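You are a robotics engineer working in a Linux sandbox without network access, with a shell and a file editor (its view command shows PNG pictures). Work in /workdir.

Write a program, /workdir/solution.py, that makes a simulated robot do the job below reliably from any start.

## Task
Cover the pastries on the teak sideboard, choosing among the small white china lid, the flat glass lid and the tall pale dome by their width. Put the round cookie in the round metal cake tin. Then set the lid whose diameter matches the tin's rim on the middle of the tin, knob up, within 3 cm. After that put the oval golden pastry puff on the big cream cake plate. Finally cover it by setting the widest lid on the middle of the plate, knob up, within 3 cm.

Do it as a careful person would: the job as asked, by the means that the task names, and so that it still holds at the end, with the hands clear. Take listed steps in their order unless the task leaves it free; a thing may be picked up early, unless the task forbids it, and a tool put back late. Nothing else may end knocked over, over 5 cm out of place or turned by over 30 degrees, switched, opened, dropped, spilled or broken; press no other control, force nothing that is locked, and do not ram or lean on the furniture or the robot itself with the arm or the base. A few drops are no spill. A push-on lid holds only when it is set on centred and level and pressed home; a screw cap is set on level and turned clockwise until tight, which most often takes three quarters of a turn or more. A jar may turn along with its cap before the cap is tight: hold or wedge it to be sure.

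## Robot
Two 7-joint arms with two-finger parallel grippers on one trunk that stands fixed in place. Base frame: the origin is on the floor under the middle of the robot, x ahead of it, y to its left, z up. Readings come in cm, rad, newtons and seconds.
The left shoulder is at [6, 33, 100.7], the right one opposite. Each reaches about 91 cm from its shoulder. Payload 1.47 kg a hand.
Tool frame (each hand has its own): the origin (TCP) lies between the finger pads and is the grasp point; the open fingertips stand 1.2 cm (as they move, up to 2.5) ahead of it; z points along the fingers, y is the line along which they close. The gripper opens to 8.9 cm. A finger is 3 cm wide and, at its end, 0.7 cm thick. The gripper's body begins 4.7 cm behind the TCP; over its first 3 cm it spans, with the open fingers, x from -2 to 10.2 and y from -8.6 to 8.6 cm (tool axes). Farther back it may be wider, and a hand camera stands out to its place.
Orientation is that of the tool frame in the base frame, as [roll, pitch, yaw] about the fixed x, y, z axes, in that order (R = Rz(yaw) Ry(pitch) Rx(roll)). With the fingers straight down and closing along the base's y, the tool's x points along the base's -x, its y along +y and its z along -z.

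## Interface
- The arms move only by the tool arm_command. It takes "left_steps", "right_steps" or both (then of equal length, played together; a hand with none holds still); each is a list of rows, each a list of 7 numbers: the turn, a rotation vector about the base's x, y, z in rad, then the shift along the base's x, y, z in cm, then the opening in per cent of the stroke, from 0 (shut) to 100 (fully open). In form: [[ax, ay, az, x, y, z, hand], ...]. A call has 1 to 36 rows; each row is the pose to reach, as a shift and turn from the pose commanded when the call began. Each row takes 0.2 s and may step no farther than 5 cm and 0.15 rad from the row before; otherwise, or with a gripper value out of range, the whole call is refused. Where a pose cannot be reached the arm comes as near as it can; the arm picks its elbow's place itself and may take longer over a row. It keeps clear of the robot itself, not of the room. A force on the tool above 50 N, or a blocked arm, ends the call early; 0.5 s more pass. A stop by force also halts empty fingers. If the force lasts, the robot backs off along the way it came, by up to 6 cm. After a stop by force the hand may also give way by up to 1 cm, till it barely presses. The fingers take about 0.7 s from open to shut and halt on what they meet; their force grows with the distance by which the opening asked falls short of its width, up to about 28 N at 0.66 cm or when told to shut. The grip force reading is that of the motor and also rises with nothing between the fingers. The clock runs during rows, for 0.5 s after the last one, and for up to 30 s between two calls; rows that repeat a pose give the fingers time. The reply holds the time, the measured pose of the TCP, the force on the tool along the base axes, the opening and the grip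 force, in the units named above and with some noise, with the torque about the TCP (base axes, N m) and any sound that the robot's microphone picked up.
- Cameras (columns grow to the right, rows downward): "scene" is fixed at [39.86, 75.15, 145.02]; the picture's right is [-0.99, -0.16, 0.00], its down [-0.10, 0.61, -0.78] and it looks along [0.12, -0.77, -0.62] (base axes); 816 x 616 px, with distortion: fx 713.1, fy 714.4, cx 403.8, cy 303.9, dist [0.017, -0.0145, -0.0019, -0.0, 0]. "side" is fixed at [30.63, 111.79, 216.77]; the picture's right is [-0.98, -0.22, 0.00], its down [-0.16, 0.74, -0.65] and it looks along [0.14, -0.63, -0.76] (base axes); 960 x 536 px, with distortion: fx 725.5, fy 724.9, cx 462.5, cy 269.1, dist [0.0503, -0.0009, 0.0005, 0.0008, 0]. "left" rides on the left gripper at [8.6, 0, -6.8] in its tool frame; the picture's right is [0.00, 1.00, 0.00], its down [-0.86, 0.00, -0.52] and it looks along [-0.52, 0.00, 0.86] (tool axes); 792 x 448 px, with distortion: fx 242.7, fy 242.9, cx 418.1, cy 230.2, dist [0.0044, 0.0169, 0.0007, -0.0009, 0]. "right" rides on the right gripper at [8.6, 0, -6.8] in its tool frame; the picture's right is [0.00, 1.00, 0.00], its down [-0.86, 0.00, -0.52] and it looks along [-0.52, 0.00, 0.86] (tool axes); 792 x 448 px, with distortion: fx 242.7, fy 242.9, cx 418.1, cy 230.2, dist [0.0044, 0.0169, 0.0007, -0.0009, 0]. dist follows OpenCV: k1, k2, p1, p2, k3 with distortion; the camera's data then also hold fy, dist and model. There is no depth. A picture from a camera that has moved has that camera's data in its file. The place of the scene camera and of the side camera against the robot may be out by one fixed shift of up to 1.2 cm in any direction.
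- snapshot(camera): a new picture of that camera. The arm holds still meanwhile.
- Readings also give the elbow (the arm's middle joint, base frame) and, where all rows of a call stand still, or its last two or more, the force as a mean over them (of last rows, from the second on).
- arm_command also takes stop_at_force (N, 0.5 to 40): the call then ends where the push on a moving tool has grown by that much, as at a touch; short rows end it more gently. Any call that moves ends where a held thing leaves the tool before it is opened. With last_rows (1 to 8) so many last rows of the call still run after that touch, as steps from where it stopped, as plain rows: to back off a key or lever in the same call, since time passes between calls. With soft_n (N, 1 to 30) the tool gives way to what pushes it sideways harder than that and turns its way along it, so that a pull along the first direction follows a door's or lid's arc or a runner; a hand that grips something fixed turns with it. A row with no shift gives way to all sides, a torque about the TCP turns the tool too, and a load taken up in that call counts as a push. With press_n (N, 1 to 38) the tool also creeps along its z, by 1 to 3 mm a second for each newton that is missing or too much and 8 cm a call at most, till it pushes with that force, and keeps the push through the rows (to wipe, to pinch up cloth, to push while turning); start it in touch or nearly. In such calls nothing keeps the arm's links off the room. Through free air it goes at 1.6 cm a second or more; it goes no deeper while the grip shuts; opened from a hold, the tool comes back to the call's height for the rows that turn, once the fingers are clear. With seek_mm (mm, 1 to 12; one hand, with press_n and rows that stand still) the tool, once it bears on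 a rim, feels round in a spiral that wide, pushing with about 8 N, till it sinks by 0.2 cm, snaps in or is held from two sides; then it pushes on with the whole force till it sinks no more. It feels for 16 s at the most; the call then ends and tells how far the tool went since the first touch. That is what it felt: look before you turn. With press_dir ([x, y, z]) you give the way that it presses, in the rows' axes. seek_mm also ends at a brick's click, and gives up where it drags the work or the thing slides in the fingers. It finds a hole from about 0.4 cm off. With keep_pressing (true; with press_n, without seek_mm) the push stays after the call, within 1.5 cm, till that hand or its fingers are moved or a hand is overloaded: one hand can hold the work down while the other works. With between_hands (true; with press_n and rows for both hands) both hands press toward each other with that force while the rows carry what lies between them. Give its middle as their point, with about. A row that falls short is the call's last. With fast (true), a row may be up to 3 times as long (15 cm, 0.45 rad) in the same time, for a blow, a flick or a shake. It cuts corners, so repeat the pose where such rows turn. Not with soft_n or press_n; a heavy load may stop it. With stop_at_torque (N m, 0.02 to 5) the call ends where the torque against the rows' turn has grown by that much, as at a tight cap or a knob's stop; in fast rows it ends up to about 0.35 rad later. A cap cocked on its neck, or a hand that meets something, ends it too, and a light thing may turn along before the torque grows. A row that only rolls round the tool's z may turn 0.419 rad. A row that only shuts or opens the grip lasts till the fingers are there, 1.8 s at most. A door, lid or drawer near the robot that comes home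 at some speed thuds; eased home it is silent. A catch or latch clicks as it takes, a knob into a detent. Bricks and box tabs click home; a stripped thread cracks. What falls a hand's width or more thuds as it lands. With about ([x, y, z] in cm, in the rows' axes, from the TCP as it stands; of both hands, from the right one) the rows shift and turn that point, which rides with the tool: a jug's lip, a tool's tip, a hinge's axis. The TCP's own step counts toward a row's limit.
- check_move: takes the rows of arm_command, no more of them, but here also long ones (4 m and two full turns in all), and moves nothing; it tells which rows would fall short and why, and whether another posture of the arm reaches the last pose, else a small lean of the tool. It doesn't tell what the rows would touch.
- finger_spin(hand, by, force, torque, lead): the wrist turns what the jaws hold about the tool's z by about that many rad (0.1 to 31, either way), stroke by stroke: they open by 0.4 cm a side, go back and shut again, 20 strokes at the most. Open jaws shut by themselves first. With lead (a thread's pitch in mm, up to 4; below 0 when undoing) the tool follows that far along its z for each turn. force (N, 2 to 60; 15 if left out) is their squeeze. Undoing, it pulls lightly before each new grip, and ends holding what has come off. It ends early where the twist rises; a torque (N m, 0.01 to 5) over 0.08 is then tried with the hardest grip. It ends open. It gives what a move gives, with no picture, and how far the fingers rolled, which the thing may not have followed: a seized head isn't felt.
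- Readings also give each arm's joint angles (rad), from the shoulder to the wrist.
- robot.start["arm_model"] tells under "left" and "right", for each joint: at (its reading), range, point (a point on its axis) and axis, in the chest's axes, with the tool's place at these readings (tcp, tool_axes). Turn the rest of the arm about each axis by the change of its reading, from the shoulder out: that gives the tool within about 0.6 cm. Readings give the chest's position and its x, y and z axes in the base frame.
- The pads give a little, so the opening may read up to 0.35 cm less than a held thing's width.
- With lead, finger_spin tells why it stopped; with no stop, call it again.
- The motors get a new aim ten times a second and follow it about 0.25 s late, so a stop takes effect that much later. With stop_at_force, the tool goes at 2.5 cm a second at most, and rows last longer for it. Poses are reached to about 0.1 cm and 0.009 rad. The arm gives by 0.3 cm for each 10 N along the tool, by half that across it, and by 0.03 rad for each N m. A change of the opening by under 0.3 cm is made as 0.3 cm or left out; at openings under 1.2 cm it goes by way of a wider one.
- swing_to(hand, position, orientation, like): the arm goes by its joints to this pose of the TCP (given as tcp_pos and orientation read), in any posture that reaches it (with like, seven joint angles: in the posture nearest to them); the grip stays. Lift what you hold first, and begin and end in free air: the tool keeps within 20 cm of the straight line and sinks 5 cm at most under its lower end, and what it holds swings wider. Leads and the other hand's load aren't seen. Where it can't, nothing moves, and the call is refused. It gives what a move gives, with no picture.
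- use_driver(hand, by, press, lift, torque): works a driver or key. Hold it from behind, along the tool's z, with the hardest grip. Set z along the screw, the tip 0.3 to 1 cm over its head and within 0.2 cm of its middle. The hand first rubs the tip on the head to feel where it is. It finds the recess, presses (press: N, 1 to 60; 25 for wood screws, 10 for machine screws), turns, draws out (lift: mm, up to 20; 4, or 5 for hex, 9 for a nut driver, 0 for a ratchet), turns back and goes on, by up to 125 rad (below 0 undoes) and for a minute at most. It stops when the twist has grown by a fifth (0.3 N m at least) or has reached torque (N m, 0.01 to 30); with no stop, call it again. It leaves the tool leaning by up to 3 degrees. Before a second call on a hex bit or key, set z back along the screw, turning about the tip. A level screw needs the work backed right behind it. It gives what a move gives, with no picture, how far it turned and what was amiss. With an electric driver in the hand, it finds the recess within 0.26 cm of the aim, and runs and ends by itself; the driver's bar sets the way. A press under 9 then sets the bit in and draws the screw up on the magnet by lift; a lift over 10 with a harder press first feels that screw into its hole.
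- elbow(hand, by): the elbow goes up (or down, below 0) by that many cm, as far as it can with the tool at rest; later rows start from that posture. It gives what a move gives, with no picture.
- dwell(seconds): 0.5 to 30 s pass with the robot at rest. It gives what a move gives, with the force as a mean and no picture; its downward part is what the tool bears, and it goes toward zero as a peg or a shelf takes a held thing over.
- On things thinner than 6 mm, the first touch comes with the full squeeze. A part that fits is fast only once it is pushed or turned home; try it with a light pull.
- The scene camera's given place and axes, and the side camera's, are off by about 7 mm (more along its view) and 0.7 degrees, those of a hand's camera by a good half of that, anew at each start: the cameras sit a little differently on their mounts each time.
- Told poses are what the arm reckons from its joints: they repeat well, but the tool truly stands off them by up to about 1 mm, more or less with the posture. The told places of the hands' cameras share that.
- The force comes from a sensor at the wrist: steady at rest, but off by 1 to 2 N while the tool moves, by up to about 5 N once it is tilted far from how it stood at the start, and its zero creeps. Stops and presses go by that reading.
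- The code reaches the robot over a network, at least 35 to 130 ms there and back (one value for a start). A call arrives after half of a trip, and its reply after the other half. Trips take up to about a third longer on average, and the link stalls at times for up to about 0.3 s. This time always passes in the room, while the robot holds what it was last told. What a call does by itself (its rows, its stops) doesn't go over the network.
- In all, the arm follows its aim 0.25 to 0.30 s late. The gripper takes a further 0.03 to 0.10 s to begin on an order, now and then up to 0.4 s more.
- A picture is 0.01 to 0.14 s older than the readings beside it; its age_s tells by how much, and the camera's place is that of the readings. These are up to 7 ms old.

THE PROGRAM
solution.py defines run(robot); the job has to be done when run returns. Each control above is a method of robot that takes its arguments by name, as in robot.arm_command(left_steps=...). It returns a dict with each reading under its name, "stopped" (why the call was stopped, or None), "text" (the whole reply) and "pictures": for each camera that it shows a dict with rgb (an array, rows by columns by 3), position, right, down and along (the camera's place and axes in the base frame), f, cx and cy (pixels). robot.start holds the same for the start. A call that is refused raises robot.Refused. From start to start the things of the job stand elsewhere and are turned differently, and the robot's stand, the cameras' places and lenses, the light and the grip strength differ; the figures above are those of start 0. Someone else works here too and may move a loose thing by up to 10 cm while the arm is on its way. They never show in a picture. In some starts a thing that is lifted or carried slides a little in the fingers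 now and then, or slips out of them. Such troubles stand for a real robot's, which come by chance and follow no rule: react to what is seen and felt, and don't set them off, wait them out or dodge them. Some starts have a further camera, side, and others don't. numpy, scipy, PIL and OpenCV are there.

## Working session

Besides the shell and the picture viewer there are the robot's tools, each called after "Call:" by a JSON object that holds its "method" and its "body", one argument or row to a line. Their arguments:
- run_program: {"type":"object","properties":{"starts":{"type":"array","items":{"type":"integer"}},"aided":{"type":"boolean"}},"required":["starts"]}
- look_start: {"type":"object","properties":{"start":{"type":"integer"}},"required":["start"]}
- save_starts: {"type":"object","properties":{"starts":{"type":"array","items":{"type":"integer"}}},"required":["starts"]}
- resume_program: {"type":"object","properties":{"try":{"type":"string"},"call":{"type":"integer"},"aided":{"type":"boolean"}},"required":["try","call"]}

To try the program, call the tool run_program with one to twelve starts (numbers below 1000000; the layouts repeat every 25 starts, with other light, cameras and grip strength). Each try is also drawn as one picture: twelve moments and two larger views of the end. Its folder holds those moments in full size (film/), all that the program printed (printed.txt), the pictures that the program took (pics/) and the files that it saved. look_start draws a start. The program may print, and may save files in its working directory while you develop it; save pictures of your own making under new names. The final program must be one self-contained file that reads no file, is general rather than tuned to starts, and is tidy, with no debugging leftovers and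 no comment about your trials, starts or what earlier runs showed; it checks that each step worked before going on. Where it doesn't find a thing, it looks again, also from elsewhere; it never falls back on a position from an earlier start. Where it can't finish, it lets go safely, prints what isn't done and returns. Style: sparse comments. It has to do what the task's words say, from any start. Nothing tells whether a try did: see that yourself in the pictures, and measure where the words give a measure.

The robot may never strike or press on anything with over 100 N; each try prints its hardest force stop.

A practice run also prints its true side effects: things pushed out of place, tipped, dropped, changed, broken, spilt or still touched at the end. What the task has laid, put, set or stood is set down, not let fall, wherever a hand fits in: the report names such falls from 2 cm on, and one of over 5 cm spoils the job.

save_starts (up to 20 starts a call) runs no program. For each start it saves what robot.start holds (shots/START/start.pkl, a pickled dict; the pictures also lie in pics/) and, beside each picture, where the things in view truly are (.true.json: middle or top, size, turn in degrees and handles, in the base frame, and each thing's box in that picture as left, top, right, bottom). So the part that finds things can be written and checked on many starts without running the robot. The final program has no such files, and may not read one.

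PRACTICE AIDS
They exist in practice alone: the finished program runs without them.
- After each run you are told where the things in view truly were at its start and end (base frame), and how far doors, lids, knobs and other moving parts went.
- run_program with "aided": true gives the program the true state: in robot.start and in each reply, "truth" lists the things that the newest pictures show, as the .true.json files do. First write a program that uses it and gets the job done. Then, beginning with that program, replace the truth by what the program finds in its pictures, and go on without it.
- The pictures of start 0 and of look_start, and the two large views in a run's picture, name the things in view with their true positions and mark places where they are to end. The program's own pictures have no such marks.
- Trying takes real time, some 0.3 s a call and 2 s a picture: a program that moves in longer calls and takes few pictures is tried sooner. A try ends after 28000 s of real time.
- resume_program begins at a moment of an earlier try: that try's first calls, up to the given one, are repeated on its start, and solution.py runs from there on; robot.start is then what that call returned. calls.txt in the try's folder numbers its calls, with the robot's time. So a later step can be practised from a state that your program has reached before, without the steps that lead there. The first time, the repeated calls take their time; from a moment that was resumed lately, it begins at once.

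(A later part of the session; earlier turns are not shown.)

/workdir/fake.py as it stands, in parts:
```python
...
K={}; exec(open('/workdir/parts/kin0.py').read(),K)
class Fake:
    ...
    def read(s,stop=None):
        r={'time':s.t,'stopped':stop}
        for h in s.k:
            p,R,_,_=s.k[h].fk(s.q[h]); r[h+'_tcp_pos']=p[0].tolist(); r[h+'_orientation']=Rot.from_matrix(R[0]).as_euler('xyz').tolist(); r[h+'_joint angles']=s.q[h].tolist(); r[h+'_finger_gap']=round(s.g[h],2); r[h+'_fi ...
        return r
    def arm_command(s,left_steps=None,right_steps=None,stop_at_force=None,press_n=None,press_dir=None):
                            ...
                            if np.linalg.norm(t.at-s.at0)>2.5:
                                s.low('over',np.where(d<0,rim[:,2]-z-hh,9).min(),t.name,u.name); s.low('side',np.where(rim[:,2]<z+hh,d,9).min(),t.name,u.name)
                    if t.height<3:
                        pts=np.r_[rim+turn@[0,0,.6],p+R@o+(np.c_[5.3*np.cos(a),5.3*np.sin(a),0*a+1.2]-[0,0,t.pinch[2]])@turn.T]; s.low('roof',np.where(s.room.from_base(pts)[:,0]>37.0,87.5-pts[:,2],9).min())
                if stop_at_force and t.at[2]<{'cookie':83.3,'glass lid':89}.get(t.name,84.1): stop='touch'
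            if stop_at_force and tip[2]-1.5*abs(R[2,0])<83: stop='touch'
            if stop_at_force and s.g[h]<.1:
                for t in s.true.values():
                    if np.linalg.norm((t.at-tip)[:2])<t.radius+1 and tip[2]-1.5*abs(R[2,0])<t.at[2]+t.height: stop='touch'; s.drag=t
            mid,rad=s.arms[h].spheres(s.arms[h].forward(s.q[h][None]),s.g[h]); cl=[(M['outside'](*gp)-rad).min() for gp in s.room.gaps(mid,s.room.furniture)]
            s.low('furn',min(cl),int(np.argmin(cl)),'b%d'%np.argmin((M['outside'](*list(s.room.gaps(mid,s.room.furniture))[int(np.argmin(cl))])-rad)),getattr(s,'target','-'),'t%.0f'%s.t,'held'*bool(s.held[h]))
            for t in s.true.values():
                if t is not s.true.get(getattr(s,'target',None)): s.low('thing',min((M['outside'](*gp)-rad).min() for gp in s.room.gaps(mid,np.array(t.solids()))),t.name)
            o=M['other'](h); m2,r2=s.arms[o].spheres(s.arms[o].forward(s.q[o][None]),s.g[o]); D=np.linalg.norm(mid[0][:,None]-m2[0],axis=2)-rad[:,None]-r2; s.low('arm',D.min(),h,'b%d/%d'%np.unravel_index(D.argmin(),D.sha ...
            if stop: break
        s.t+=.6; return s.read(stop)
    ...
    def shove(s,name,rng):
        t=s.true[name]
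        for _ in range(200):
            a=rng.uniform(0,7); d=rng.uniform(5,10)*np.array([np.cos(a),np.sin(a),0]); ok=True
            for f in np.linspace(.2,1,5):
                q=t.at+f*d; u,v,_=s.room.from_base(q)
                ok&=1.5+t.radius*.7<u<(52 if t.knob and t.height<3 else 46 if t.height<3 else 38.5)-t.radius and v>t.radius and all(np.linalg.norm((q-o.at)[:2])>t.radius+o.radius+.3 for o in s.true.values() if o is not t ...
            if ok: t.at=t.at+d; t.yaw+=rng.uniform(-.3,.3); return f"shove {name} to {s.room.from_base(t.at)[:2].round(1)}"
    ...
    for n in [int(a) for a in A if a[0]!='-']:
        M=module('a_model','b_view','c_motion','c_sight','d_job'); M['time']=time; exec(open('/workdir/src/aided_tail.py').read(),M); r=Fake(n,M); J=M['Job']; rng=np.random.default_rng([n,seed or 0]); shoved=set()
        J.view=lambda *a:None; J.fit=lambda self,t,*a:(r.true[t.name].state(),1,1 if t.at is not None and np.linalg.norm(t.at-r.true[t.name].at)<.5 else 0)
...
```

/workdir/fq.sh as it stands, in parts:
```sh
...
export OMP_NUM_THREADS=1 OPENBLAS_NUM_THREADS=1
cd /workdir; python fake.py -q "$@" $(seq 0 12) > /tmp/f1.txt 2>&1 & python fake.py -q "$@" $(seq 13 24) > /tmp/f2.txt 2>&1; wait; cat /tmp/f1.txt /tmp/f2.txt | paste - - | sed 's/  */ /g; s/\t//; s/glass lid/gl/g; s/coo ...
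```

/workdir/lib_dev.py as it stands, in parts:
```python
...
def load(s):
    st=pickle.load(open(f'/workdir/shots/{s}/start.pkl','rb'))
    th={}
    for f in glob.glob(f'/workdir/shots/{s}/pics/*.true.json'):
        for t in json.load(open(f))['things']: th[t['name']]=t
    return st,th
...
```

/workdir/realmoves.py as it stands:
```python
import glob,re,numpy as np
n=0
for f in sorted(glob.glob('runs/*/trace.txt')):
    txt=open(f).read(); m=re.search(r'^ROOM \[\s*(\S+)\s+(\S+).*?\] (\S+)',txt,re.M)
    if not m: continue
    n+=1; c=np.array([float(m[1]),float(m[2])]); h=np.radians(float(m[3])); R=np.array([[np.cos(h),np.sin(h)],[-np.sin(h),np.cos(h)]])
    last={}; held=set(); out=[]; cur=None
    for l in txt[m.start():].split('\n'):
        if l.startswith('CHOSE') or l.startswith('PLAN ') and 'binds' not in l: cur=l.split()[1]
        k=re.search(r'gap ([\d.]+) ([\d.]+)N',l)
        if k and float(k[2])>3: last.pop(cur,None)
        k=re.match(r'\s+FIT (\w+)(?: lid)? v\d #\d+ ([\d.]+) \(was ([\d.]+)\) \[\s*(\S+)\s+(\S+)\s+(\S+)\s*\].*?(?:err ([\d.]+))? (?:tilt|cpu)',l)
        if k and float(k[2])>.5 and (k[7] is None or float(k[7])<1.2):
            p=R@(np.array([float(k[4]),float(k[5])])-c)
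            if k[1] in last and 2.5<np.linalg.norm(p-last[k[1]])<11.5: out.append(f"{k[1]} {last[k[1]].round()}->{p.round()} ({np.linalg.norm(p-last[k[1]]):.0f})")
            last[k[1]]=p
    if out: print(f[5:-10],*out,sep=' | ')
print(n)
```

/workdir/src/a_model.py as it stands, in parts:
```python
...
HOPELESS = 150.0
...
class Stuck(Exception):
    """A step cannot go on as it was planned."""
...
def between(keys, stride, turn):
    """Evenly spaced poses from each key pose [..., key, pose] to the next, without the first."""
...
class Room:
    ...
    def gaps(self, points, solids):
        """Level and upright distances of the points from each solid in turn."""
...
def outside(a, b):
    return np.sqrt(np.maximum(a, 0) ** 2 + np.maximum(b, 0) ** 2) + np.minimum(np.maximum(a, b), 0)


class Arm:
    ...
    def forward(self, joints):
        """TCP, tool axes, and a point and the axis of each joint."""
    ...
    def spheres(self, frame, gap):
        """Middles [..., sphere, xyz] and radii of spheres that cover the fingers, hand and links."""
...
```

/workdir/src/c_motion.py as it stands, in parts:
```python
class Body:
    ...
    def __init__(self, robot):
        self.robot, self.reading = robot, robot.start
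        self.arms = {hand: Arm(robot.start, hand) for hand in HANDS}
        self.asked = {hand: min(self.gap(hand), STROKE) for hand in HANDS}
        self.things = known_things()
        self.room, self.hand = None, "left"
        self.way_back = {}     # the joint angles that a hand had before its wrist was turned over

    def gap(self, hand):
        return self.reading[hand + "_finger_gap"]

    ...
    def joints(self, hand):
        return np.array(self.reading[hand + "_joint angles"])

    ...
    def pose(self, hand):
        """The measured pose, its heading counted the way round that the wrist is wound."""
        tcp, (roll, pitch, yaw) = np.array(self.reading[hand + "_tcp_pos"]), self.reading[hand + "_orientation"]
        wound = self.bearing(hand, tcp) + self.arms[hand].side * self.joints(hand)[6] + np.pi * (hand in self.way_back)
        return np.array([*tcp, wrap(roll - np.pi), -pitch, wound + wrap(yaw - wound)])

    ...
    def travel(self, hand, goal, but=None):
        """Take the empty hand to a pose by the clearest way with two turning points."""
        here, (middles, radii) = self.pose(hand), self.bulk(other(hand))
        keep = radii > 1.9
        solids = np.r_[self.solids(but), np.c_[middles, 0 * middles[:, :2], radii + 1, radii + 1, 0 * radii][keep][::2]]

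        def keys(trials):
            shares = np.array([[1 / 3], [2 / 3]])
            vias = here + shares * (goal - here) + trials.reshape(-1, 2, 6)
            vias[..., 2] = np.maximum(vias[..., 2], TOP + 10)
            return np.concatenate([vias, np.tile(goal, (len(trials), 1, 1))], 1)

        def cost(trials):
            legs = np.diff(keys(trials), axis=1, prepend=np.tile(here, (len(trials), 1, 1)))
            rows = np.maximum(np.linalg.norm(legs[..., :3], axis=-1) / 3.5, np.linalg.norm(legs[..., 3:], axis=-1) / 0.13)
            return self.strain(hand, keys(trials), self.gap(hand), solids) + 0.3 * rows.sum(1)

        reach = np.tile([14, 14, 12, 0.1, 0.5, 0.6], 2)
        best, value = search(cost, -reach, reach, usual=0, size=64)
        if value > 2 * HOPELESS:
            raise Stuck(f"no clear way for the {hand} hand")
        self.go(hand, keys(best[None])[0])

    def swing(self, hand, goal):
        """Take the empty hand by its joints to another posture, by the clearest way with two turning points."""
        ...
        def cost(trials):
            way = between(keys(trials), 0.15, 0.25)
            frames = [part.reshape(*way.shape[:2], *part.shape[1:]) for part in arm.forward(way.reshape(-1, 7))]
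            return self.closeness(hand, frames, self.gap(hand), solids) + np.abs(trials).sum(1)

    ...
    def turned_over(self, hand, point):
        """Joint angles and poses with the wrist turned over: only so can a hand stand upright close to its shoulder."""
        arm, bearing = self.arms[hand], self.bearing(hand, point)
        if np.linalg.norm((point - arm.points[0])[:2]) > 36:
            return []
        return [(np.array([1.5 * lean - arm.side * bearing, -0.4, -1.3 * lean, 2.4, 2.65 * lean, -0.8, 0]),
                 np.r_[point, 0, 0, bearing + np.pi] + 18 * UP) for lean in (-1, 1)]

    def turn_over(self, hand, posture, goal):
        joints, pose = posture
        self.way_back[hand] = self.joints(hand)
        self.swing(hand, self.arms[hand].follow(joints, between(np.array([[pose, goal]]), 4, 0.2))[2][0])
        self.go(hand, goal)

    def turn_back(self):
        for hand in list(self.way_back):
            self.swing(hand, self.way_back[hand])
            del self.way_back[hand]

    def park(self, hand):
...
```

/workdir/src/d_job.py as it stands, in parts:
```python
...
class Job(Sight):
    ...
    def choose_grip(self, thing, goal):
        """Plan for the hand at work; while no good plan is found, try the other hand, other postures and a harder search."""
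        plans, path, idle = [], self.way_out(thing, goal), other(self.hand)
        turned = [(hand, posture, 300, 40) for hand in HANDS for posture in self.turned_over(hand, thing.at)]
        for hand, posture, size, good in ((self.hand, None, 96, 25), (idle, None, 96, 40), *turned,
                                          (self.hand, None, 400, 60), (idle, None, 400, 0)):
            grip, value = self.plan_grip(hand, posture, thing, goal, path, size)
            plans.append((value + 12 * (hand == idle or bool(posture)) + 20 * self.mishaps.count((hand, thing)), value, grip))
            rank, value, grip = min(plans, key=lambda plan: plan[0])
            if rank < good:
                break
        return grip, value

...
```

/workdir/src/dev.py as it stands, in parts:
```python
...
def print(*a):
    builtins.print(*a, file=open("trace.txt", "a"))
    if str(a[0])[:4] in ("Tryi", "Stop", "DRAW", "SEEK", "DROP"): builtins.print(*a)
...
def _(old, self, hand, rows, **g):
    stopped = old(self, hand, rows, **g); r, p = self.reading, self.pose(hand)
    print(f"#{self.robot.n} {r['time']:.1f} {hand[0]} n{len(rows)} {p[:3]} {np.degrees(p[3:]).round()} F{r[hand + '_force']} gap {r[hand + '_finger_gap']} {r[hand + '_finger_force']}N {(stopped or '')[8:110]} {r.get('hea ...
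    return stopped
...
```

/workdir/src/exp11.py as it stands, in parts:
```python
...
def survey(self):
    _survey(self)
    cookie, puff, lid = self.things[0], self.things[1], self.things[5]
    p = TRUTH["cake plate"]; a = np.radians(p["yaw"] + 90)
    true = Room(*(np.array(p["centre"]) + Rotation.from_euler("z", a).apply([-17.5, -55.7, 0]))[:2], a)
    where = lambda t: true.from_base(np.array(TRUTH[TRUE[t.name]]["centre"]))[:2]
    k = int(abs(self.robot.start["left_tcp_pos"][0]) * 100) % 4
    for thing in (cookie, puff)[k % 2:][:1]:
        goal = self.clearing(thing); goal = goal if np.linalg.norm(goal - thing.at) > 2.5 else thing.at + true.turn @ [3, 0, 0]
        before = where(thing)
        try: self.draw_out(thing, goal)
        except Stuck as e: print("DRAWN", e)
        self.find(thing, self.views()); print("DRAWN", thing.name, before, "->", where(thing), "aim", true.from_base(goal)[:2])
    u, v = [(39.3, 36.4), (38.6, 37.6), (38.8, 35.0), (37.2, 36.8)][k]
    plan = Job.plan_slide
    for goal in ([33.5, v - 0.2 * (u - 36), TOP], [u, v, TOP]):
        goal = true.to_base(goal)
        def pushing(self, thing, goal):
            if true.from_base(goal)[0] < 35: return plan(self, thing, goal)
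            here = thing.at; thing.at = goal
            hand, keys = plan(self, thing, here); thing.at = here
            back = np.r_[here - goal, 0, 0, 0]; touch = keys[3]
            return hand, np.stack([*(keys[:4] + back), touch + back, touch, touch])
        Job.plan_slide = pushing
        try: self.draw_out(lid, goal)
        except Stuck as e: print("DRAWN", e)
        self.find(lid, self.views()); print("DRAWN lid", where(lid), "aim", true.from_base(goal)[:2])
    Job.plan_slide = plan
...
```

View /workdir/runs/095_start5035/film.png

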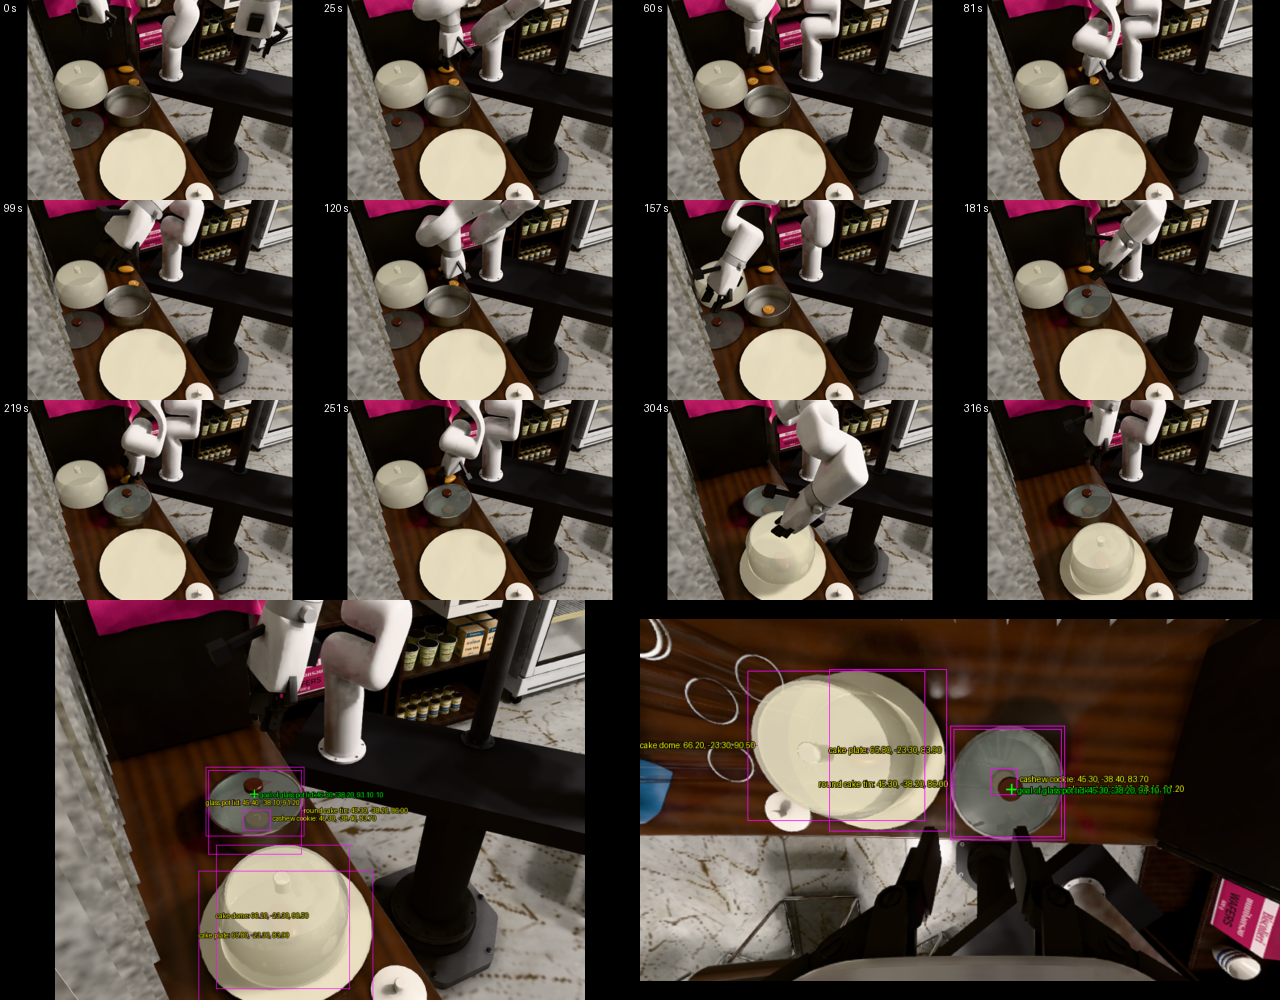

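```bash
cd /workdir; python - <<'EOF'
def sub(f,a,b):
    s=open(f).read(); assert s.count(a)==1,(f,a,s.count(a)); open(f,'w').write(s.replace(a,b))
C='src/c_motion.py'
sub(C,'''        self.room, self.hand = None, "left"
        self.way_back = {}     # the joint angles that a hand had before its wrist was turned over
''','''        self.room, self.hand = None, "left"
        self.turned = None     # the hand whose wrist is turned over
''')
sub(C,'(hand in self.way_back)','(hand == self.turned)')
sub(C,'''        joints, pose = posture
        self.way_back[hand] = self.joints(hand)
''','''        (joints, pose), self.turned = posture, hand
''')
sub(C,'''        for hand in list(self.way_back):
            self.swing(hand, self.way_back[hand])
            del self.way_back[hand]
''','''        if self.turned:
            self.swing(self.turned, self.arms[self.turned].rest)
            self.turned = None
''')
sub('src/dev.py','if hand in self.way_back else','if hand == self.turned else')
import os,pickle,numpy as np
from lib_dev import load
Z=[]
for n in sorted(map(int,os.listdir('shots'))):
    st,_=load(n)
    Z+=[st['left_tcp_pos'],np.array(st['right_tcp_pos'])*[1,-1,1]]
    if n%25==10: print(n,st['right_tcp_pos'],st['right_joint angles'])
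print(np.min(Z,0),np.max(Z,0))
EOF
export OMP_NUM_THREADS=1; python fake.py -q 10 35 60 110 135 160
```

```text
10 [36.73, -38.13, 110.78] [-0.949, -0.672, 0.511, 2.128, 0.311, 1.618, 2.621]
35 [38.82, -50.26, 116.91] [-1.126, -0.358, 0.482, 1.766, 0.164, 1.693, 2.491]
60 [41.13, -49.84, 112.52] [-1.086, -0.332, 0.511, 1.873, 0.159, 1.56, 2.543]
110 [36.45, -45.54, 114.15] [-1.047, -0.538, 0.443, 1.974, 0.222, 1.66, 2.503]
135 [37.36, -45.31, 108.94] [-1.04, -0.559, 0.483, 2.133, 0.25, 1.517, 2.506]
160 [40.22, -41.98, 109.38] [-0.958, -0.503, 0.524, 2.075, 0.244, 1.511, 2.637]
185 [36.27, -53.29, 110.11] [-0.976, -0.4, 0.298, 2.028, 0.117, 1.497, 2.435]
210 [39.23, -50.16, 116.5] [-1.119, -0.349, 0.487, 1.77, 0.161, 1.681, 2.503]
235 [34.81, -53.84, 112.35] [-0.949, -0.408, 0.244, 1.977, 0.096, 1.564, 2.417]
260 [31.66, -40.84, 117.46] [-1.021, -0.709, 0.387, 1.974, 0.258, 1.831, 2.489]
285 [32.0, -38.47, 114.23] [-0.995, -0.784, 0.428, 2.098, 0.302, 1.773, 2.52]
310 [30.78, -45.11, 116.8] [-1.079, -0.67, 0.353, 1.988, 0.222, 1.789, 2.391]
335 [36.94, -51.41, 109.74] [-1.052, -0.436, 0.394, 2.051, 0.166, 1.499, 2.445]
360 [6.66, -62.36, 126.82] [-1.611, -0.377, 0.038, 1.508, 0.016, 2.011, 1.573]
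385 [34.99, -47.38, 117.76] [-1.1, -0.508, 0.415, 1.852, 0.201, 1.756, 2.449]
410 [37.71, -51.95, 115.92] [-1.173, -0.372, 0.475, 1.806, 0.168, 1.669, 2.433]
435 [36.27, -53.81, 108.19] [-0.962, -0.394, 0.286, 2.082, 0.11, 1.44, 2.431]
460 [34.06, -50.12, 117.42] [-1.054, -0.469, 0.34, 1.855, 0.154, 1.731, 2.421]
485 [42.75, -47.7, 108.26] [-1.176, -0.367, 0.651, 1.99, 0.222, 1.452, 2.557]
510 [31.08, -43.42, 115.42] [-1.084, -0.719, 0.384, 2.046, 0.253, 1.773, 2.407]
535 [36.45, -52.71, 108.63] [-1.056, -0.426, 0.375, 2.08, 0.154, 1.463, 2.414]
560 [38.7, -40.95, 114.7] [-0.951, -0.52, 0.485, 1.937, 0.236, 1.67, 2.644]
585 [36.68, -39.19, 111.98] [-0.962, -0.651, 0.494, 2.087, 0.291, 1.639, 2.604]
610 [40.99, -44.62, 115.05] [-0.988, -0.391, 0.501, 1.84, 0.182, 1.648, 2.634]
2010 [37.92, -51.67, 107.18] [-1.108, -0.424, 0.463, 2.105, 0.185, 1.421, 2.433]
[  6.66  -7.25 106.91] [ 46.28  62.36 126.82]
== 10 t=47 cpu=13 furn(2.8, 4, 'b27', 'cookie', 't29', '') thing(1.2, 'tin') arm(24.1, 'left', 'b5/15', 't0', '-') swf(3.3, 't22') swt(3.8, 't22') brink(5.5, 'cookie')
      cookie r13~ | Trying again: no room to turn the right wrist over | Trying again: no room to turn the right wrist over | Trying again: no room to turn the right wrist over | Trying again: no room to turn the right wrist over | Trying again: no room to turn the right wrist over | Trying again: no room to turn the right wrist over | Trying again: no room to turn the right wrist over | Trying again: no room to turn the right wrist over | Trying again: no room to turn the right wrist over | Trying again: no room to turn the right wrist over | Trying again: no room to turn the right wrist over | STUCK the glass lid could not be brought to the tin |
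== 35 t=213 cpu=16 furn(0.4, 0, 'b20', 'glass lid', 't73', 'held') thing(1.2, 'tin') arm(15.8, 'left', 'b20/38', 't0', '-') swf(2.1, 't102') swt(2.5, 't102') brink(5.5, 'cookie') roof(0.5,) over(2.0, 'glass lid', 'plate') side(1.5, 'dome', 'tin')
      cookie r13~ | glass lid r29 | puff r44~! | CLEAR puff 8 | puff r34~! | puff r39~! | CLEAR puff 1 | dome r4 |
== 60 t=235 cpu=15 furn(0.2, 0, 'b20', 'glass lid', 't74', '') thing(1.2, 'tin') arm(17.4, 'left', 'b20/38', 't0', '-') swf(2.1, 't118') swt(2.9, 't118') brink(5.5, 'cookie') roof(0.1,) over(1.8, 'glass lid', 'plate') side(0.8, 'glass lid', 'tin')
      cookie r13~ | glass lid r43! | CLEAR glass lid 4 | glass lid r32 | glass lid r13 | puff r44~! | CLEAR puff 8 | puff r34~! | puff r20~! | CLEAR puff 1 | dome r4 |
== 110 t=214 cpu=16 furn(0.3, 0, 'b20', 'glass lid', 't75', 'held') thing(1.2, 'tin') arm(22.5, 'left', 'b20/38', 't0', '-') swf(1.8, 't99') swt(3.2, 't99') brink(5.5, 'cookie') roof(0.5,) over(2.0, 'glass lid', 'plate') side(1.5, 'dome', 'tin')
      cookie r13~ | glass lid r29 | puff r43~! | CLEAR puff 8 | puff r33~! | puff r41~! | CLEAR puff 1 | dome r3 |
== 135 t=209 cpu=15 furn(0.2, 0, 'b20', 'glass lid', 't72', 'held') thing(1.2, 'tin') arm(22.6, 'left', 'b20/38', 't0', '-') swf(2.7, 't97') swt(3.4, 't133') brink(5.5, 'cookie') roof(0.5,) over(2.0, 'glass lid', 'plate') side(1.5, 'dome', 'tin')
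      cookie r13~ | glass lid r27 | puff r43~! | CLEAR puff 8 | puff r35~! | puff r39~! | CLEAR puff 1 | dome r4 |
== 160 t=209 cpu=15 furn(0.4, 0, 'b20', 'glass lid', 't71', 'held') thing(1.2, 'tin') arm(16.0, 'left', 'b20/38', 't0', '-') swf(2.1, 't97') swt(3.3, 't97') brink(5.5, 'cookie') roof(0.5,) over(2.0, 'glass lid', 'plate') side(1.5, 'dome', 'tin')
      cookie r13~ | glass lid r29 | puff r43~! | CLEAR puff 8 | puff r34~! | puff r39~! | CLEAR puff 1 | dome r3 |
```

```bash
cd /workdir; python - <<'EOF'
def sub(f,a,b):
    s=open(f).read(); assert s.count(a)==1,(f,a,s.count(a)); open(f,'w').write(s.replace(a,b))
C='src/c_motion.py'
sub(C,'''        self.turned = None     # the hand whose wrist is turned over
''','''        self.way_back = {}     # the joint angles that a hand had before its wrist was turned over
''')
sub(C,'(hand == self.turned)','(hand in self.way_back)')
sub(C,'''        (joints, pose), self.turned = posture, hand
''','''        joints, pose = posture
        self.way_back[hand] = self.joints(hand)
''')
sub(C,'''        if self.turned:
            self.swing(self.turned, self.arms[self.turned].rest)
            self.turned = None
''','''        for hand in list(self.way_back):
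            self.swing(hand, self.way_back[hand])
            del self.way_back[hand]
''')
sub('src/dev.py','if hand == self.turned else','if hand in self.way_back else')
sub('src/d_job.py','for posture in self.turned_over(hand, thing.at)]','for posture in self.turned_over(hand, thing.at) if not thing.knob]')
EOF
sed -n '/def swing/,/def park/p' src/c_motion.py
export OMP_NUM_THREADS=1; for s in 1 2 3 4 5 6; do python fake.py -q -m $s 10 35 | cut -c1-420; done > /tmp/a.txt & for s in 7 8 9 10 11 12; do python fake.py -q -m $s 60 110 | cut -c1-420; done > /tmp/b.txt; wait; cat /tmp/a.txt /tmp/b.txt
```

```text
    def swing(self, hand, goal):
        """Take the empty hand by its joints to another posture, by the clearest way with two turning points."""
        arm, here = self.arms[hand], self.joints(hand)
        top_and_trunk = [[0, 0, 0, 0, 0, TOP + 2, 200, 0], [0, 0, 100, 0, 0, 60, 12, 0]]
        solids = np.r_[self.solids(), self.parked(other(hand)), top_and_trunk]

        def keys(trials):
            offsets = np.pad(trials.reshape(-1, 2, 7), ((0, 0), (1, 1), (0, 0)))
            return np.clip(np.linspace(here, goal, 4) + offsets, *arm.limits.T)

        def cost(trials):
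            way = between(keys(trials), 0.15, 0.25)
            frames = [part.reshape(*way.shape[:2], *part.shape[1:]) for part in arm.forward(way.reshape(-1, 7))]
            return self.closeness(hand, frames, self.gap(hand), solids) + np.abs(trials).sum(1)

        best, value = search(cost, [-0.7] * 14, [0.7] * 14, usual=0, size=96, rounds=6)
        if value > HOPELESS:
            raise Stuck(f"no room to turn the {hand} wrist over")
        way = between(keys(best[None]), 0.4, 0.7)[0]
        for joints, tcp, tool in zip(way.tolist(), *arm.forward(way)[:2]):
            angles = Rotation.from_matrix(tool).as_euler("xyz")
            try:
                self.reading = self.robot.swing_to(hand=hand, position=tcp.tolist(), orientation=angles.tolist(), like=joints)
            except self.robot.Refused as refusal:
                raise Stuck(str(refusal))
            if self.reading["stopped"] or np.abs(self.joints(hand) - joints).max() > 0.3:
                raise Stuck(f"the {hand} arm did not keep to its way")

    def turned_over(self, hand, point):
        """Joint angles and poses with the wrist turned over: only so can a hand stand upright close to its shoulder."""
        arm, bearing = self.arms[hand], self.bearing(hand, point)
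        if np.linalg.norm((point - arm.points[0])[:2]) > 36:
            return []
        return [(np.array([1.5 * lean - arm.side * bearing, -0.4, -1.3 * lean, 2.4, 2.65 * lean, -0.8, 0]),
                 np.r_[point, 0, 0, bearing + np.pi] + 18 * UP) for lean in (-1, 1)]

    def turn_over(self, hand, posture, goal):
        joints, pose = posture
        self.way_back[hand] = self.joints(hand)
        self.swing(hand, self.arms[hand].follow(joints, between(np.array([[pose, goal]]), 4, 0.2))[2][0])
        self.go(hand, goal)

    def turn_back(self):
        for hand in list(self.way_back):
            self.swing(hand, self.way_back[hand])
            del self.way_back[hand]

    def park(self, hand):
Still running in the background as job /tmp/bash_jobs.1000/ce4d993a150e (pid 13255).
```

```bash
cat /tmp/a.txt /tmp/b.txt | sed 's/glass lid/gl/g; s/cookie/ck/g; s/[(),'"'"']/ /g; s/  */ /g'; nproc
```

```text
== 10 t=230 cpu=33 furn 0.4 0 b0 gl t99 held thing 0.8 tin arm 0.5 left b20/1 t176 puff swf 2.1 t125 swt 2.9 t125 brink 6.9 puff roof 0.8 over 1.3 gl plate side 1.3 dome tin 
 ck r13~ | ck r16~ | gl r22 | gl r24 | puff r43~! | CLEAR puff 8 | puff r34~! | puff r18~ | Trying again: no room to turn the right wrist over | puff r18~ | Trying again: no room to turn the right wrist over | puff r18~ | Trying again: no room to turn the right wrist over | puff r18~ | Trying again: no room to turn the right wrist over | puff l89 | dome r1 | dome r1 |
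== 35 t=171 cpu=58 furn -2.0 0 b0 gl t170 thing 0.4 tin arm 15.8 left b20/38 t0 - swf 3.2 t18 swt 4.4 t49 brink 9.8 ck 
 ck r13~ | ck r19~ | gl r27 | gl r473! | CLEAR gl 10 | gl r399! | DRAW | gl r491! | CLEAR gl 10 | gl r349! | DRAW | gl r491! | CLEAR gl 10 | gl r350! | DRAW | gl r491! | CLEAR gl 10 | gl r350! | DRAW | gl r491! | CLEAR gl 10 | gl r350! | DRAW | gl r492 | CLEAR gl 10 | gl r3
== 10 t=262 cpu=30 furn -0.4 0 b0 gl t100 held thing 0.2 dome arm 24.1 left b5/15 t0 - swf 2.1 t143 swt 1.8 t175 brink 6.3 puff roof -0.5 over 1.2 gl plate side 0.7 gl tin 
 ck r13~ | ck r13~ | gl r22 | gl r61! | CLEAR gl 5 | gl r86! | gl r12 | puff r43~! | CLEAR puff 8 | puff r34~! | puff r103~! | CLEAR puff 10 | puff r74~! | puff r40 | dome r2 | dome r1 |
== 35 t=346 cpu=33 furn 0.2 1 b5 puff t223 thing 0.0 puff arm 15.8 left b20/38 t0 - swf 1.7 t45 swt 2.1 t216 brink 6.0 ck roof 1.1 over 0.3 gl plate side 1.0 dome tin 
 ck r13~ | ck r88~ | CLEAR ck 6 | ck r43~ | ck r12~ | gl r27 | gl r25 | puff r44~! | CLEAR puff 8 | puff r34~! | puff r53~! | CLEAR puff 10 | puff r50~! | puff r16~ | Trying again: no room to turn the right wrist over | puff r16~ | dome r2 | dome r1 |
== 10 t=113 cpu=61 furn -4.4 0 b0 gl t98 thing 0.8 dome arm 24.1 left b5/15 t0 - swf 3.3 t22 swt 2.8 t50 brink 12.1 ck 
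 ck r13~ | ck r23~ | gl r22 | gl r749! | CLEAR gl 9 | gl r639! | DRAW | gl r723! | CLEAR gl 9 | gl r638! | DRAW | Trying again: the gl is out of reach | gl r733! | CLEAR gl 9 | gl r649! | DRAW | Trying again: the gl is out of reach | gl r733! | CLEAR gl 9 | gl r649! | DRAW | Trying again: the glass li
== 35 t=105 cpu=63 furn 0.9 0 b20 gl t92 thing 1.2 tin arm 15.8 left b20/38 t0 - swf 3.2 t18 swt 3.5 t47 brink 4.3 ck 
 ck r13~ | ck r13~ | gl r27 | gl r813 | CLEAR gl 10 | gl r707 | DRAW | Trying again: the gl is out of reach | gl r851 | CLEAR gl 10 | gl r772 | DRAW | Trying again: the gl is out of reach | gl r794! | CLEAR gl 10 | gl r727! | DRAW | Trying again: the gl is out of reach | gl r684! | CLEAR gl 10 | glass
== 10 t=228 cpu=18 furn -0.1 0 b10 gl t104 held thing 0.5 dome arm 24.1 left b5/15 t0 - swf 2.1 t128 swt 2.8 t128 brink 11.2 puff roof 0.8 over 1.3 gl plate side 1.6 dome tin 
 ck r13~ | ck r30~ | gl r22 | gl r30 | puff r43~! | CLEAR puff 8 | puff r34~! | puff r25~ | dome r1 | dome r1 |
== 35 t=175 cpu=67 furn -1.5 0 b10 gl t102 thing 0.4 plate arm 15.8 left b20/38 t0 - swf 3.2 t18 swt 3.4 t51 brink 5.1 ck 
 ck r13~ | ck r13~ | gl r27 | gl r372! | CLEAR gl 6 | gl r349 | DRAW | gl r397! | CLEAR gl 6 | gl r389! | DRAW | gl r437! | CLEAR gl 6 | gl r446! | DRAW | gl r406! | CLEAR gl 6 | gl r432! | DRAW | gl r434! | CLEAR gl 6 | gl r443! | DRAW | gl r433! | CLEAR gl 6 | gl r437! | 
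== 10 t=151 cpu=72 furn 1.0 2 b33 ck t58 thing 1.0 puff arm 24.1 left b5/15 t0 - swf 1.7 t48 swt 2.5 t48 brink 6.1 ck 
 ck r13~ | ck r66~ | CLEAR ck 6 | ck r30~ | ck r12~ | gl r22 | gl r902! | CLEAR gl 17 | gl r2638! | DRAW | Trying again: the gl is out of reach | gl r901! | CLEAR gl 17 | gl r2674! | DRAW | Trying again: the gl is out of reach | gl r927! | CLEAR gl 17 | gl r2698! | DRAW | Trying again: the gl is out of 
== 35 t=167 cpu=61 furn -0.7 0 b10 gl t98 thing 0.6 plate arm 15.8 left b20/38 t0 - swf 3.2 t18 swt 2.6 t49 brink 11.2 ck 
 ck r13~ | ck r32~ | gl r27 | gl r179! | CLEAR gl 5 | gl r214! | DRAW | gl r219! | CLEAR gl 5 | gl r266! | DRAW | gl r300! | CLEAR gl 5 | gl r384! | DRAW | gl r300! | CLEAR gl 5 | gl r388! | DRAW | gl r300! | CLEAR gl 5 | gl r382! | DRAW | gl r300! | CLEAR gl 5 | gl r389! |
== 10 t=175 cpu=61 furn -3.9 0 b10 gl t100 thing 1.2 tin arm 24.1 left b5/15 t0 - swf 3.3 t22 swt 3.3 t50 brink 6.5 ck 
 ck r13~ | ck r13~ | gl r22 | gl r683! | CLEAR gl 8 | gl r605! | DRAW | gl r560! | CLEAR gl 8 | gl r510! | DRAW | gl r564! | CLEAR gl 8 | gl r485! | DRAW | gl r561! | CLEAR gl 8 | gl r522! | DRAW | gl r562! | CLEAR gl 8 | gl r516! | DRAW | gl r559! | CLEAR gl 8 | gl r516! |
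== 35 t=225 cpu=20 furn -0.3 0 b10 gl t104 held thing 1.0 gl arm 15.8 left b20/38 t0 - swf 2.1 t127 swt 2.8 t127 brink 3.7 ck roof 0.8 over 0.7 gl plate side 1.3 dome tin 
 ck r13~ | ck r14~ | gl r27 | gl r84 | puff r44~! | CLEAR puff 8 | puff r34~! | puff r30~ | dome r1 | dome r1 |
== 60 t=109 cpu=60 furn 1.3 0 b10 gl t96 thing 0.8 tin arm 17.4 left b20/38 t0 - swf 3.2 t22 swt 3.0 t54 brink 10.5 ck 
 ck r13~ | ck r16~ | gl r26 | gl r774 | CLEAR gl 17 | gl r2634! | DRAW | Trying again: the gl is out of reach | gl r720! | CLEAR gl 17 | gl r2540! | DRAW | Trying again: the gl is out of reach | gl r741! | CLEAR gl 17 | gl r2696! | DRAW | Trying again: the gl is out of reach | gl r721! | CLEAR gl 17 |
== 110 t=111 cpu=61 furn 0.6 0 b20 gl t98 thing 0.9 dome arm 22.5 left b20/38 t0 - swf 3.2 t20 swt 2.9 t54 brink 11.7 ck 
 ck r13~ | ck r22~ | gl r29 | gl r1225 | CLEAR gl 17 | gl r2679! | DRAW | Trying again: the gl is out of reach | gl r1015! | CLEAR gl 17 | gl r2758! | DRAW | Trying again: the gl is out of reach | gl r943! | CLEAR gl 17 | gl r2742! | DRAW | Trying again: the gl is out of reach | gl r955! | CLEAR gl 17
== 60 t=294 cpu=23 furn 0.0 1 b5 puff t183 thing 1.2 tin arm 17.4 left b20/38 t0 - swf 2.1 t136 swt 1.2 t175 brink 6.8 puff roof 1.0 over 1.1 gl plate side 1.1 dome tin 
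 ck r13~ | ck r16~ | gl r26 | gl r36 | puff r44~! | CLEAR puff 8 | puff r34~! | puff r67~! | CLEAR puff 10 | puff r61~! | puff r17~ | dome r4 | dome r2 |
== 110 t=161 cpu=60 furn -3.1 0 b20 gl t112 thing -0.0 tin arm 22.5 left b20/38 t0 - swf 3.2 t87 swt 3.5 t22 brink 13.1 ck 
 ck r13~ | ck r30~ | gl r29 | gl r530! | CLEAR gl 7 | gl r397! | DRAW | gl r645! | CLEAR gl 7 | gl r599! | DRAW | Trying again: the gl is out of reach | gl r597! | CLEAR gl 7 | gl r595! | DRAW | gl r583! | CLEAR gl 7 | gl r487! | DRAW | gl r585! | CLEAR gl 7 | gl r530! | DRAW | gl
== 60 t=111 cpu=62 furn 1.3 0 b10 gl t98 thing 1.2 tin arm 17.4 left b20/38 t0 - swf 3.2 t22 swt 3.9 t24 brink 6.2 ck 
 ck r13~ | ck r13~ | gl r26 | gl r858! | CLEAR gl 17 | gl r2789! | DRAW | Trying again: the gl is out of reach | gl r864! | CLEAR gl 17 | gl r2651! | DRAW | Trying again: the gl is out of reach | gl r899! | CLEAR gl 17 | gl r2647! | DRAW | Trying again: the gl is out of reach | gl r899! | CLEAR gl 17 
== 110 t=242 cpu=19 furn -0.3 0 b10 gl t103 held thing 1.2 tin arm 22.5 left b20/38 t0 - swf 2.1 t144 swt 2.7 t147 brink 6.9 ck roof 0.1 over 1.3 gl plate side 0.7 gl tin 
 ck r13~ | ck r14~ | gl r29 | gl r57! | CLEAR gl 4 | gl r83! | gl r10 | puff r43~! | CLEAR puff 8 | puff r34~! | puff r18~ | dome r2 | dome r1 |
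== 60 t=174 cpu=64 furn -2.6 0 b10 gl t142 thing 0.4 tin arm 17.4 left b20/38 t0 - swf 3.2 t22 swt 2.3 t54 brink 12.3 ck 
 ck r13~ | ck r28~ | gl r26 | gl r514 | CLEAR gl 7 | gl r487! | DRAW | gl r554! | CLEAR gl 7 | gl r435! | DRAW | gl r556! | CLEAR gl 7 | gl r422! | DRAW | gl r558! | CLEAR gl 7 | gl r424! | DRAW | gl r561! | CLEAR gl 7 | gl r445! | DRAW | gl r561! | CLEAR gl 7 | gl r447! | 
== 110 t=176 cpu=63 furn -3.2 0 b0 gl t112 thing 1.2 tin arm 22.5 left b20/38 t0 - swf 3.2 t20 swt 3.5 t22 brink 7.7 ck 
 ck r13~ | ck r13~ | gl r29 | gl r539! | CLEAR gl 8 | gl r442! | DRAW | gl r509 | CLEAR gl 8 | gl r420! | DRAW | gl r509 | CLEAR gl 8 | gl r420! | DRAW | gl r510 | CLEAR gl 8 | gl r420! | DRAW | gl r509 | CLEAR gl 8 | gl r420! | DRAW | gl r510! | CLEAR gl 8 | gl r420! | DRA
== 60 t=176 cpu=61 furn -2.1 0 b10 gl t175 thing 0.8 dome arm 17.4 left b20/38 t0 - swf 3.2 t22 swt 3.2 t52 brink 11.7 ck 
 ck r13~ | ck r22~ | gl r26 | gl r498! | CLEAR gl 6 | gl r404! | DRAW | gl r488 | CLEAR gl 6 | gl r341! | DRAW | gl r489 | CLEAR gl 6 | gl r340! | DRAW | gl r489 | CLEAR gl 6 | gl r341! | DRAW | gl r489 | CLEAR gl 6 | gl r341! | DRAW | gl r489 | CLEAR gl 6 | gl r340! | DRAW
== 110 t=227 cpu=68 furn -3.2 0 b0 gl t156 thing -0.0 dome arm 22.5 left b20/38 t0 - swf 3.2 t20 swt 1.0 t54 brink 5.9 ck 
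 ck r13~ | ck r51~ | CLEAR ck 8 | ck r57~ | ck r12~ | gl r29 | gl r549! | CLEAR gl 8 | gl r491! | DRAW | gl r600! | CLEAR gl 8 | gl r547! | DRAW | gl r600! | CLEAR gl 8 | gl r618! | DRAW | gl r610! | CLEAR gl 8 | gl r613! | DRAW | gl r616! | CLEAR gl 8 | gl r612! | DRAW | gl 
== 60 t=107 cpu=61 furn 1.3 0 b10 gl t94 thing 1.1 tin arm 17.4 left b20/38 t0 - swf 3.2 t22 swt 3.2 t52 brink 11.0 ck 
 ck r13~ | ck r18~ | gl r26 | gl r825 | CLEAR gl 17 | gl r2814 | DRAW | Trying again: the gl is out of reach | gl r733! | CLEAR gl 17 | gl r2762! | DRAW | Trying again: the gl is out of reach | gl r909! | CLEAR gl 17 | gl r2788! | DRAW | Trying again: the gl is out of reach | gl r734! | CLEAR gl 17 | 
== 110 t=220 cpu=71 furn -1.7 0 b0 gl t150 thing 0.9 puff arm 22.5 left b20/38 t0 - swf 1.8 t50 swt 2.6 t50 brink 6.1 ck 
 ck r13~ | ck r79~ | CLEAR ck 8 | ck r35~ | ck r12~ | gl r29 | gl r432! | CLEAR gl 7 | gl r368! | DRAW | gl r404! | CLEAR gl 7 | gl r374! | DRAW | gl r394! | CLEAR gl 7 | gl r373 | DRAW | gl r394! | CLEAR gl 7 | gl r373 | DRAW | gl r394! | CLEAR gl 7 | gl r373 | DRAW | gl r39
2
```

```bash
cd /workdir; python - <<'EOF'
def sub(f,a,b):
    s=open(f).read(); assert s.count(a)==1,(f,a,s.count(a)); open(f,'w').write(s.replace(a,b))
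sub('fake.py','''tip[2]-1.5*abs(R[2,0])<t.at[2]+t.height: stop''','''tip[2]-1.5*abs(R[2,0])<t.at[2]+(t.knob[1] if t.knob and np.linalg.norm((t.at-tip)[:2])<t.knob[0]+1.5 else t.height): stop''')
sub('fake.py','(52 if t.knob','(48 if t.knob')
C='src/c_motion.py'
sub(C,'[0, 0, 100, 0, 0, 60, 12, 0]]','[0, 0, 100, 0, 0, 60, 5, 0]]')
sub(C,'''        if value > HOPELESS:
            raise Stuck(f"no room to turn the {hand} wrist over")
''','''        if value > 2 * HOPELESS:
            raise Stuck(f"no room to turn the {hand} wrist over")
        self.way_back.setdefault(hand, here)
''')
sub(C,'''        self.way_back[hand] = self.joints(hand)
''','')
sub('src/d_job.py','''            plans.append((value + 12 * (hand == idle or bool(posture)) + 20 * self.mishaps.count((hand, thing)), value, grip))
''','''            doubt = 12 * (hand == idle or bool(posture)) + (40 if posture else 20) * self.mishaps.count((hand, thing))
            plans.append((value + doubt, value, grip))
''')
open('src/aided_tail.py','a').write('''

_search = search
def search(cost, low, high, *a, **k):
    best, value = _search(cost, low, high, *a, **k)
    if cost.__qualname__.startswith("Body.swing"):
        L = dict(zip(cost.__code__.co_freevars, (c.cell_contents for c in cost.__closure__))); K = L["keys"](best[None]); way = between(K, .15, .25)[0]; arm, j = L["arm"], L["self"]
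        mid, rad = arm.spheres(arm.forward(way), j.gap(L["hand"])); out = []
        for i, gp in enumerate(j.room.gaps(mid, L["solids"])):
            c = outside(*gp) - rad; k = np.unravel_index(c.argmin(), c.shape)
            if c.min() < 2: out.append(f"s{i}:{c.min():.1f}@{k[0]}/b{k[1]}")
        print(f"PLAN SWING {value:.0f}", K[0, 0].round(1), K[0, 3].round(1), len(way), *out)
    return best, value
''')
EOF
export OMP_NUM_THREADS=1; python fake.py -m 1 10 | grep -E '^==|SWING|CHOSE|Try|shove' > /tmp/a.txt & python fake.py -m 2 35 | grep -E '^==|SWING|CHOSE|Try|shove'; wait; cat /tmp/a.txt; python realmoves.py 2>&1 | grep -i glass | tail -30
```

```text
== 35 t=316 cpu=32 furn(0.2, 1, 'b5', 'puff', 't214', '') thing(0.0, 'puff') arm(15.8, 'left', 'b20/38', 't0', '-') swf(1.7, 't45') swt(1.8, 't206') brink(6.0, 'cookie') roof(1.1,) over(0.3, 'glass lid', 'plate') side(1.0, 'dome', 'tin')
CHOSE cookie r13~
shove cookie to [ 9.4 11.1]
SWING 0 [-0.6 -0.5  0.6  2.1 -0.   1.2  0.9] [-2.  -0.7  1.   2.4 -2.5 -1.2  0.6] 15
SWING 0 [-2.  -0.7  1.   2.4 -2.5 -1.2  0.6] [-0.6 -0.5  0.6  2.1 -0.   1.2  0.9] 15
CHOSE cookie r88~
CHOSE cookie r43~
SWING 5 [-0.6 -0.5  0.6  2.1 -0.   1.2  0.9] [ 0.5 -0.4 -0.8  2.3  2.8 -1.   0.5] 19 s2:1.7@18/b25
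SWING 0 [ 0.6 -0.5 -0.7  2.4  2.7 -1.   0.4] [-0.6 -0.5  0.6  2.1 -0.   1.2  0.9] 15
CHOSE cookie r12~
SWING 0 [-0.6 -0.5  0.6  2.1 -0.   1.2  0.9] [-2.  -0.8  1.1  2.3 -2.4 -1.3  0.9] 15
SWING 0 [-2.3 -0.9  1.5  1.8 -2.2 -1.5  1.2] [-0.6 -0.5  0.6  2.1 -0.   1.2  0.9] 15
CHOSE glass lid r27
shove glass lid to [30.5 37.2]
CHOSE glass lid r25
CHOSE puff r44~!
CHOSE puff r34~!
shove puff to [11.9  4.5]
SWING 3 [-1.7 -0.5  1.7  1.8 -0.2  1.6  2. ] [ 0.2 -0.2 -0.5  2.3  2.8 -1.2  1.2] 21
SWING 1 [ 0.2 -0.2 -0.5  2.3  2.8 -1.2  1.2] [-1.7 -0.5  1.7  1.8 -0.2  1.6  2. ] 21
CHOSE puff r53~!
CHOSE puff r50~!
SWING 2 [-1.7 -0.5  1.7  1.8 -0.2  1.6  2. ] [ 0.2 -0.2 -0.4  2.4  2.5 -1.1  1.4] 22
SWING 0 [ 0.3  0.  -0.3  2.1  2.8 -1.3  1.9] [-1.7 -0.5  1.7  1.8 -0.2  1.6  2. ] 21
CHOSE puff r16~
SWING 1 [-1.7 -0.5  1.7  1.8 -0.2  1.6  2. ] [-1.8 -1.2  0.9  2.5 -2.5 -1.2  0.5] 18
SWING 0 [-2.4 -1.2  1.5  0.8 -2.  -1.5  0.6] [-1.7 -0.5  1.7  1.8 -0.2  1.6  2. ] 18
CHOSE dome r2
shove dome to [28.  16.9]
CHOSE dome r2
== 10 t=211 cpu=16 furn(0.4, 0, 'b0', 'glass lid', 't89', 'held') thing(0.8, 'tin') arm(24.1, 'left', 'b5/15', 't0', '-') swf(2.1, 't115') swt(3.2, 't115') brink(6.9, 'puff') roof(0.8,) over(1.3, 'glass lid', 'plate') side(1.3, 'dome', 'tin')
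CHOSE cookie r13~
shove cookie to [ 9.1 18.6]
SWING 0 [-0.4 -0.4  0.5  2.1 -0.1  1.2  0.9] [-2.  -0.7  1.1  2.3 -2.5 -1.2  0.6] 15
SWING 0 [-2.  -0.7  1.1  2.3 -2.5 -1.2  0.6] [-0.4 -0.4  0.5  2.1 -0.1  1.2  0.9] 15
CHOSE cookie r16~
SWING 0 [-0.4 -0.4  0.5  2.1 -0.1  1.2  0.9] [-2.1 -0.8  1.2  2.2 -2.4 -1.3  1. ] 15
SWING 0 [-2.3 -0.9  1.5  1.8 -2.2 -1.5  1.3] [-0.4 -0.4  0.5  2.1 -0.1  1.2  0.9] 15
CHOSE glass lid r22
shove glass lid to [34.3 37.6]
CHOSE glass lid r24
CHOSE puff r43~!
CHOSE puff r34~!
shove puff to [ 6.9 13.8]
SWING 3 [-0.3 -0.5  0.6  2.5 -0.6  1.1  1.7] [ 0.2 -0.2 -0.5  2.3  2.8 -1.2  1.2] 18
SWING 1 [ 0.2 -0.2 -0.5  2.3  2.8 -1.2  1.2] [-0.3 -0.5  0.6  2.5 -0.6  1.1  1.7] 18
CHOSE puff r18~
SWING 1 [-0.3 -0.5  0.6  2.5 -0.6  1.1  1.7] [-1.7 -0.9  0.9  2.5 -2.6 -1.2  0.2] 15
SWING 1 [-2.7 -1.   2.1  0.8 -2.3 -1.4 -0.5] [-0.3 -0.5  0.6  2.5 -0.6  1.1  1.7] 21
CHOSE dome r2
shove dome to [19.9 11.9]
CHOSE dome r1
092_start1 | cookie [11. 14.]->[ 8. 18.] (6) | glass [34. 32.]->[33. 36.] (4)
092_start14 | cookie [ 5. 17.]->[ 7. 17.] (3) | glass [34. 32.]->[34. 35.] (3) | glass [34. 35.]->[39. 35.] (5)
092_start3 | puff [4. 5.]->[10. 10.] (8) | glass [34. 31.]->[33. 35.] (4) | glass [33. 36.]->[37. 36.] (4)
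092_start6 | puff [5. 7.]->[10.  9.] (6) | glass [34. 31.]->[34. 37.] (5) | glass [34. 37.]->[39. 37.] (5)
```

```bash
cd /workdir; python - <<'EOF'
import numpy as np,cv2
from lib_dev import load
st,_=load(10)
out=[]
for cam in('scene','side'):
    p=st['pictures'][cam]; im=np.array(p['rgb'])[...,::-1].astype(np.float32); im=np.clip(255*(im/255)**.55,0,255).astype(np.uint8).copy()
    R=np.array([p[k] for k in('right','down','along')])
    for (x,y),col in(((0,0),(0,0,255)),((-5,0),(0,255,0)),((-10,0),(255,0,0))):
        for z in range(70,170,10):
            v=R@(np.array([x,y,z])-p['position']); cv2.circle(im,(int(p['cx']+p['f']*v[0]/v[2]),int(p['cy']+p['f']*v[1]/v[2])),3 if z!=100 else 6,col,-1)
    out.append(im[:420,-420:])
cv2.imwrite('m.png',cv2.resize(np.hstack(out),None,fx=1.5,fy=1.5))
EOF
```

```text
(no output)
```

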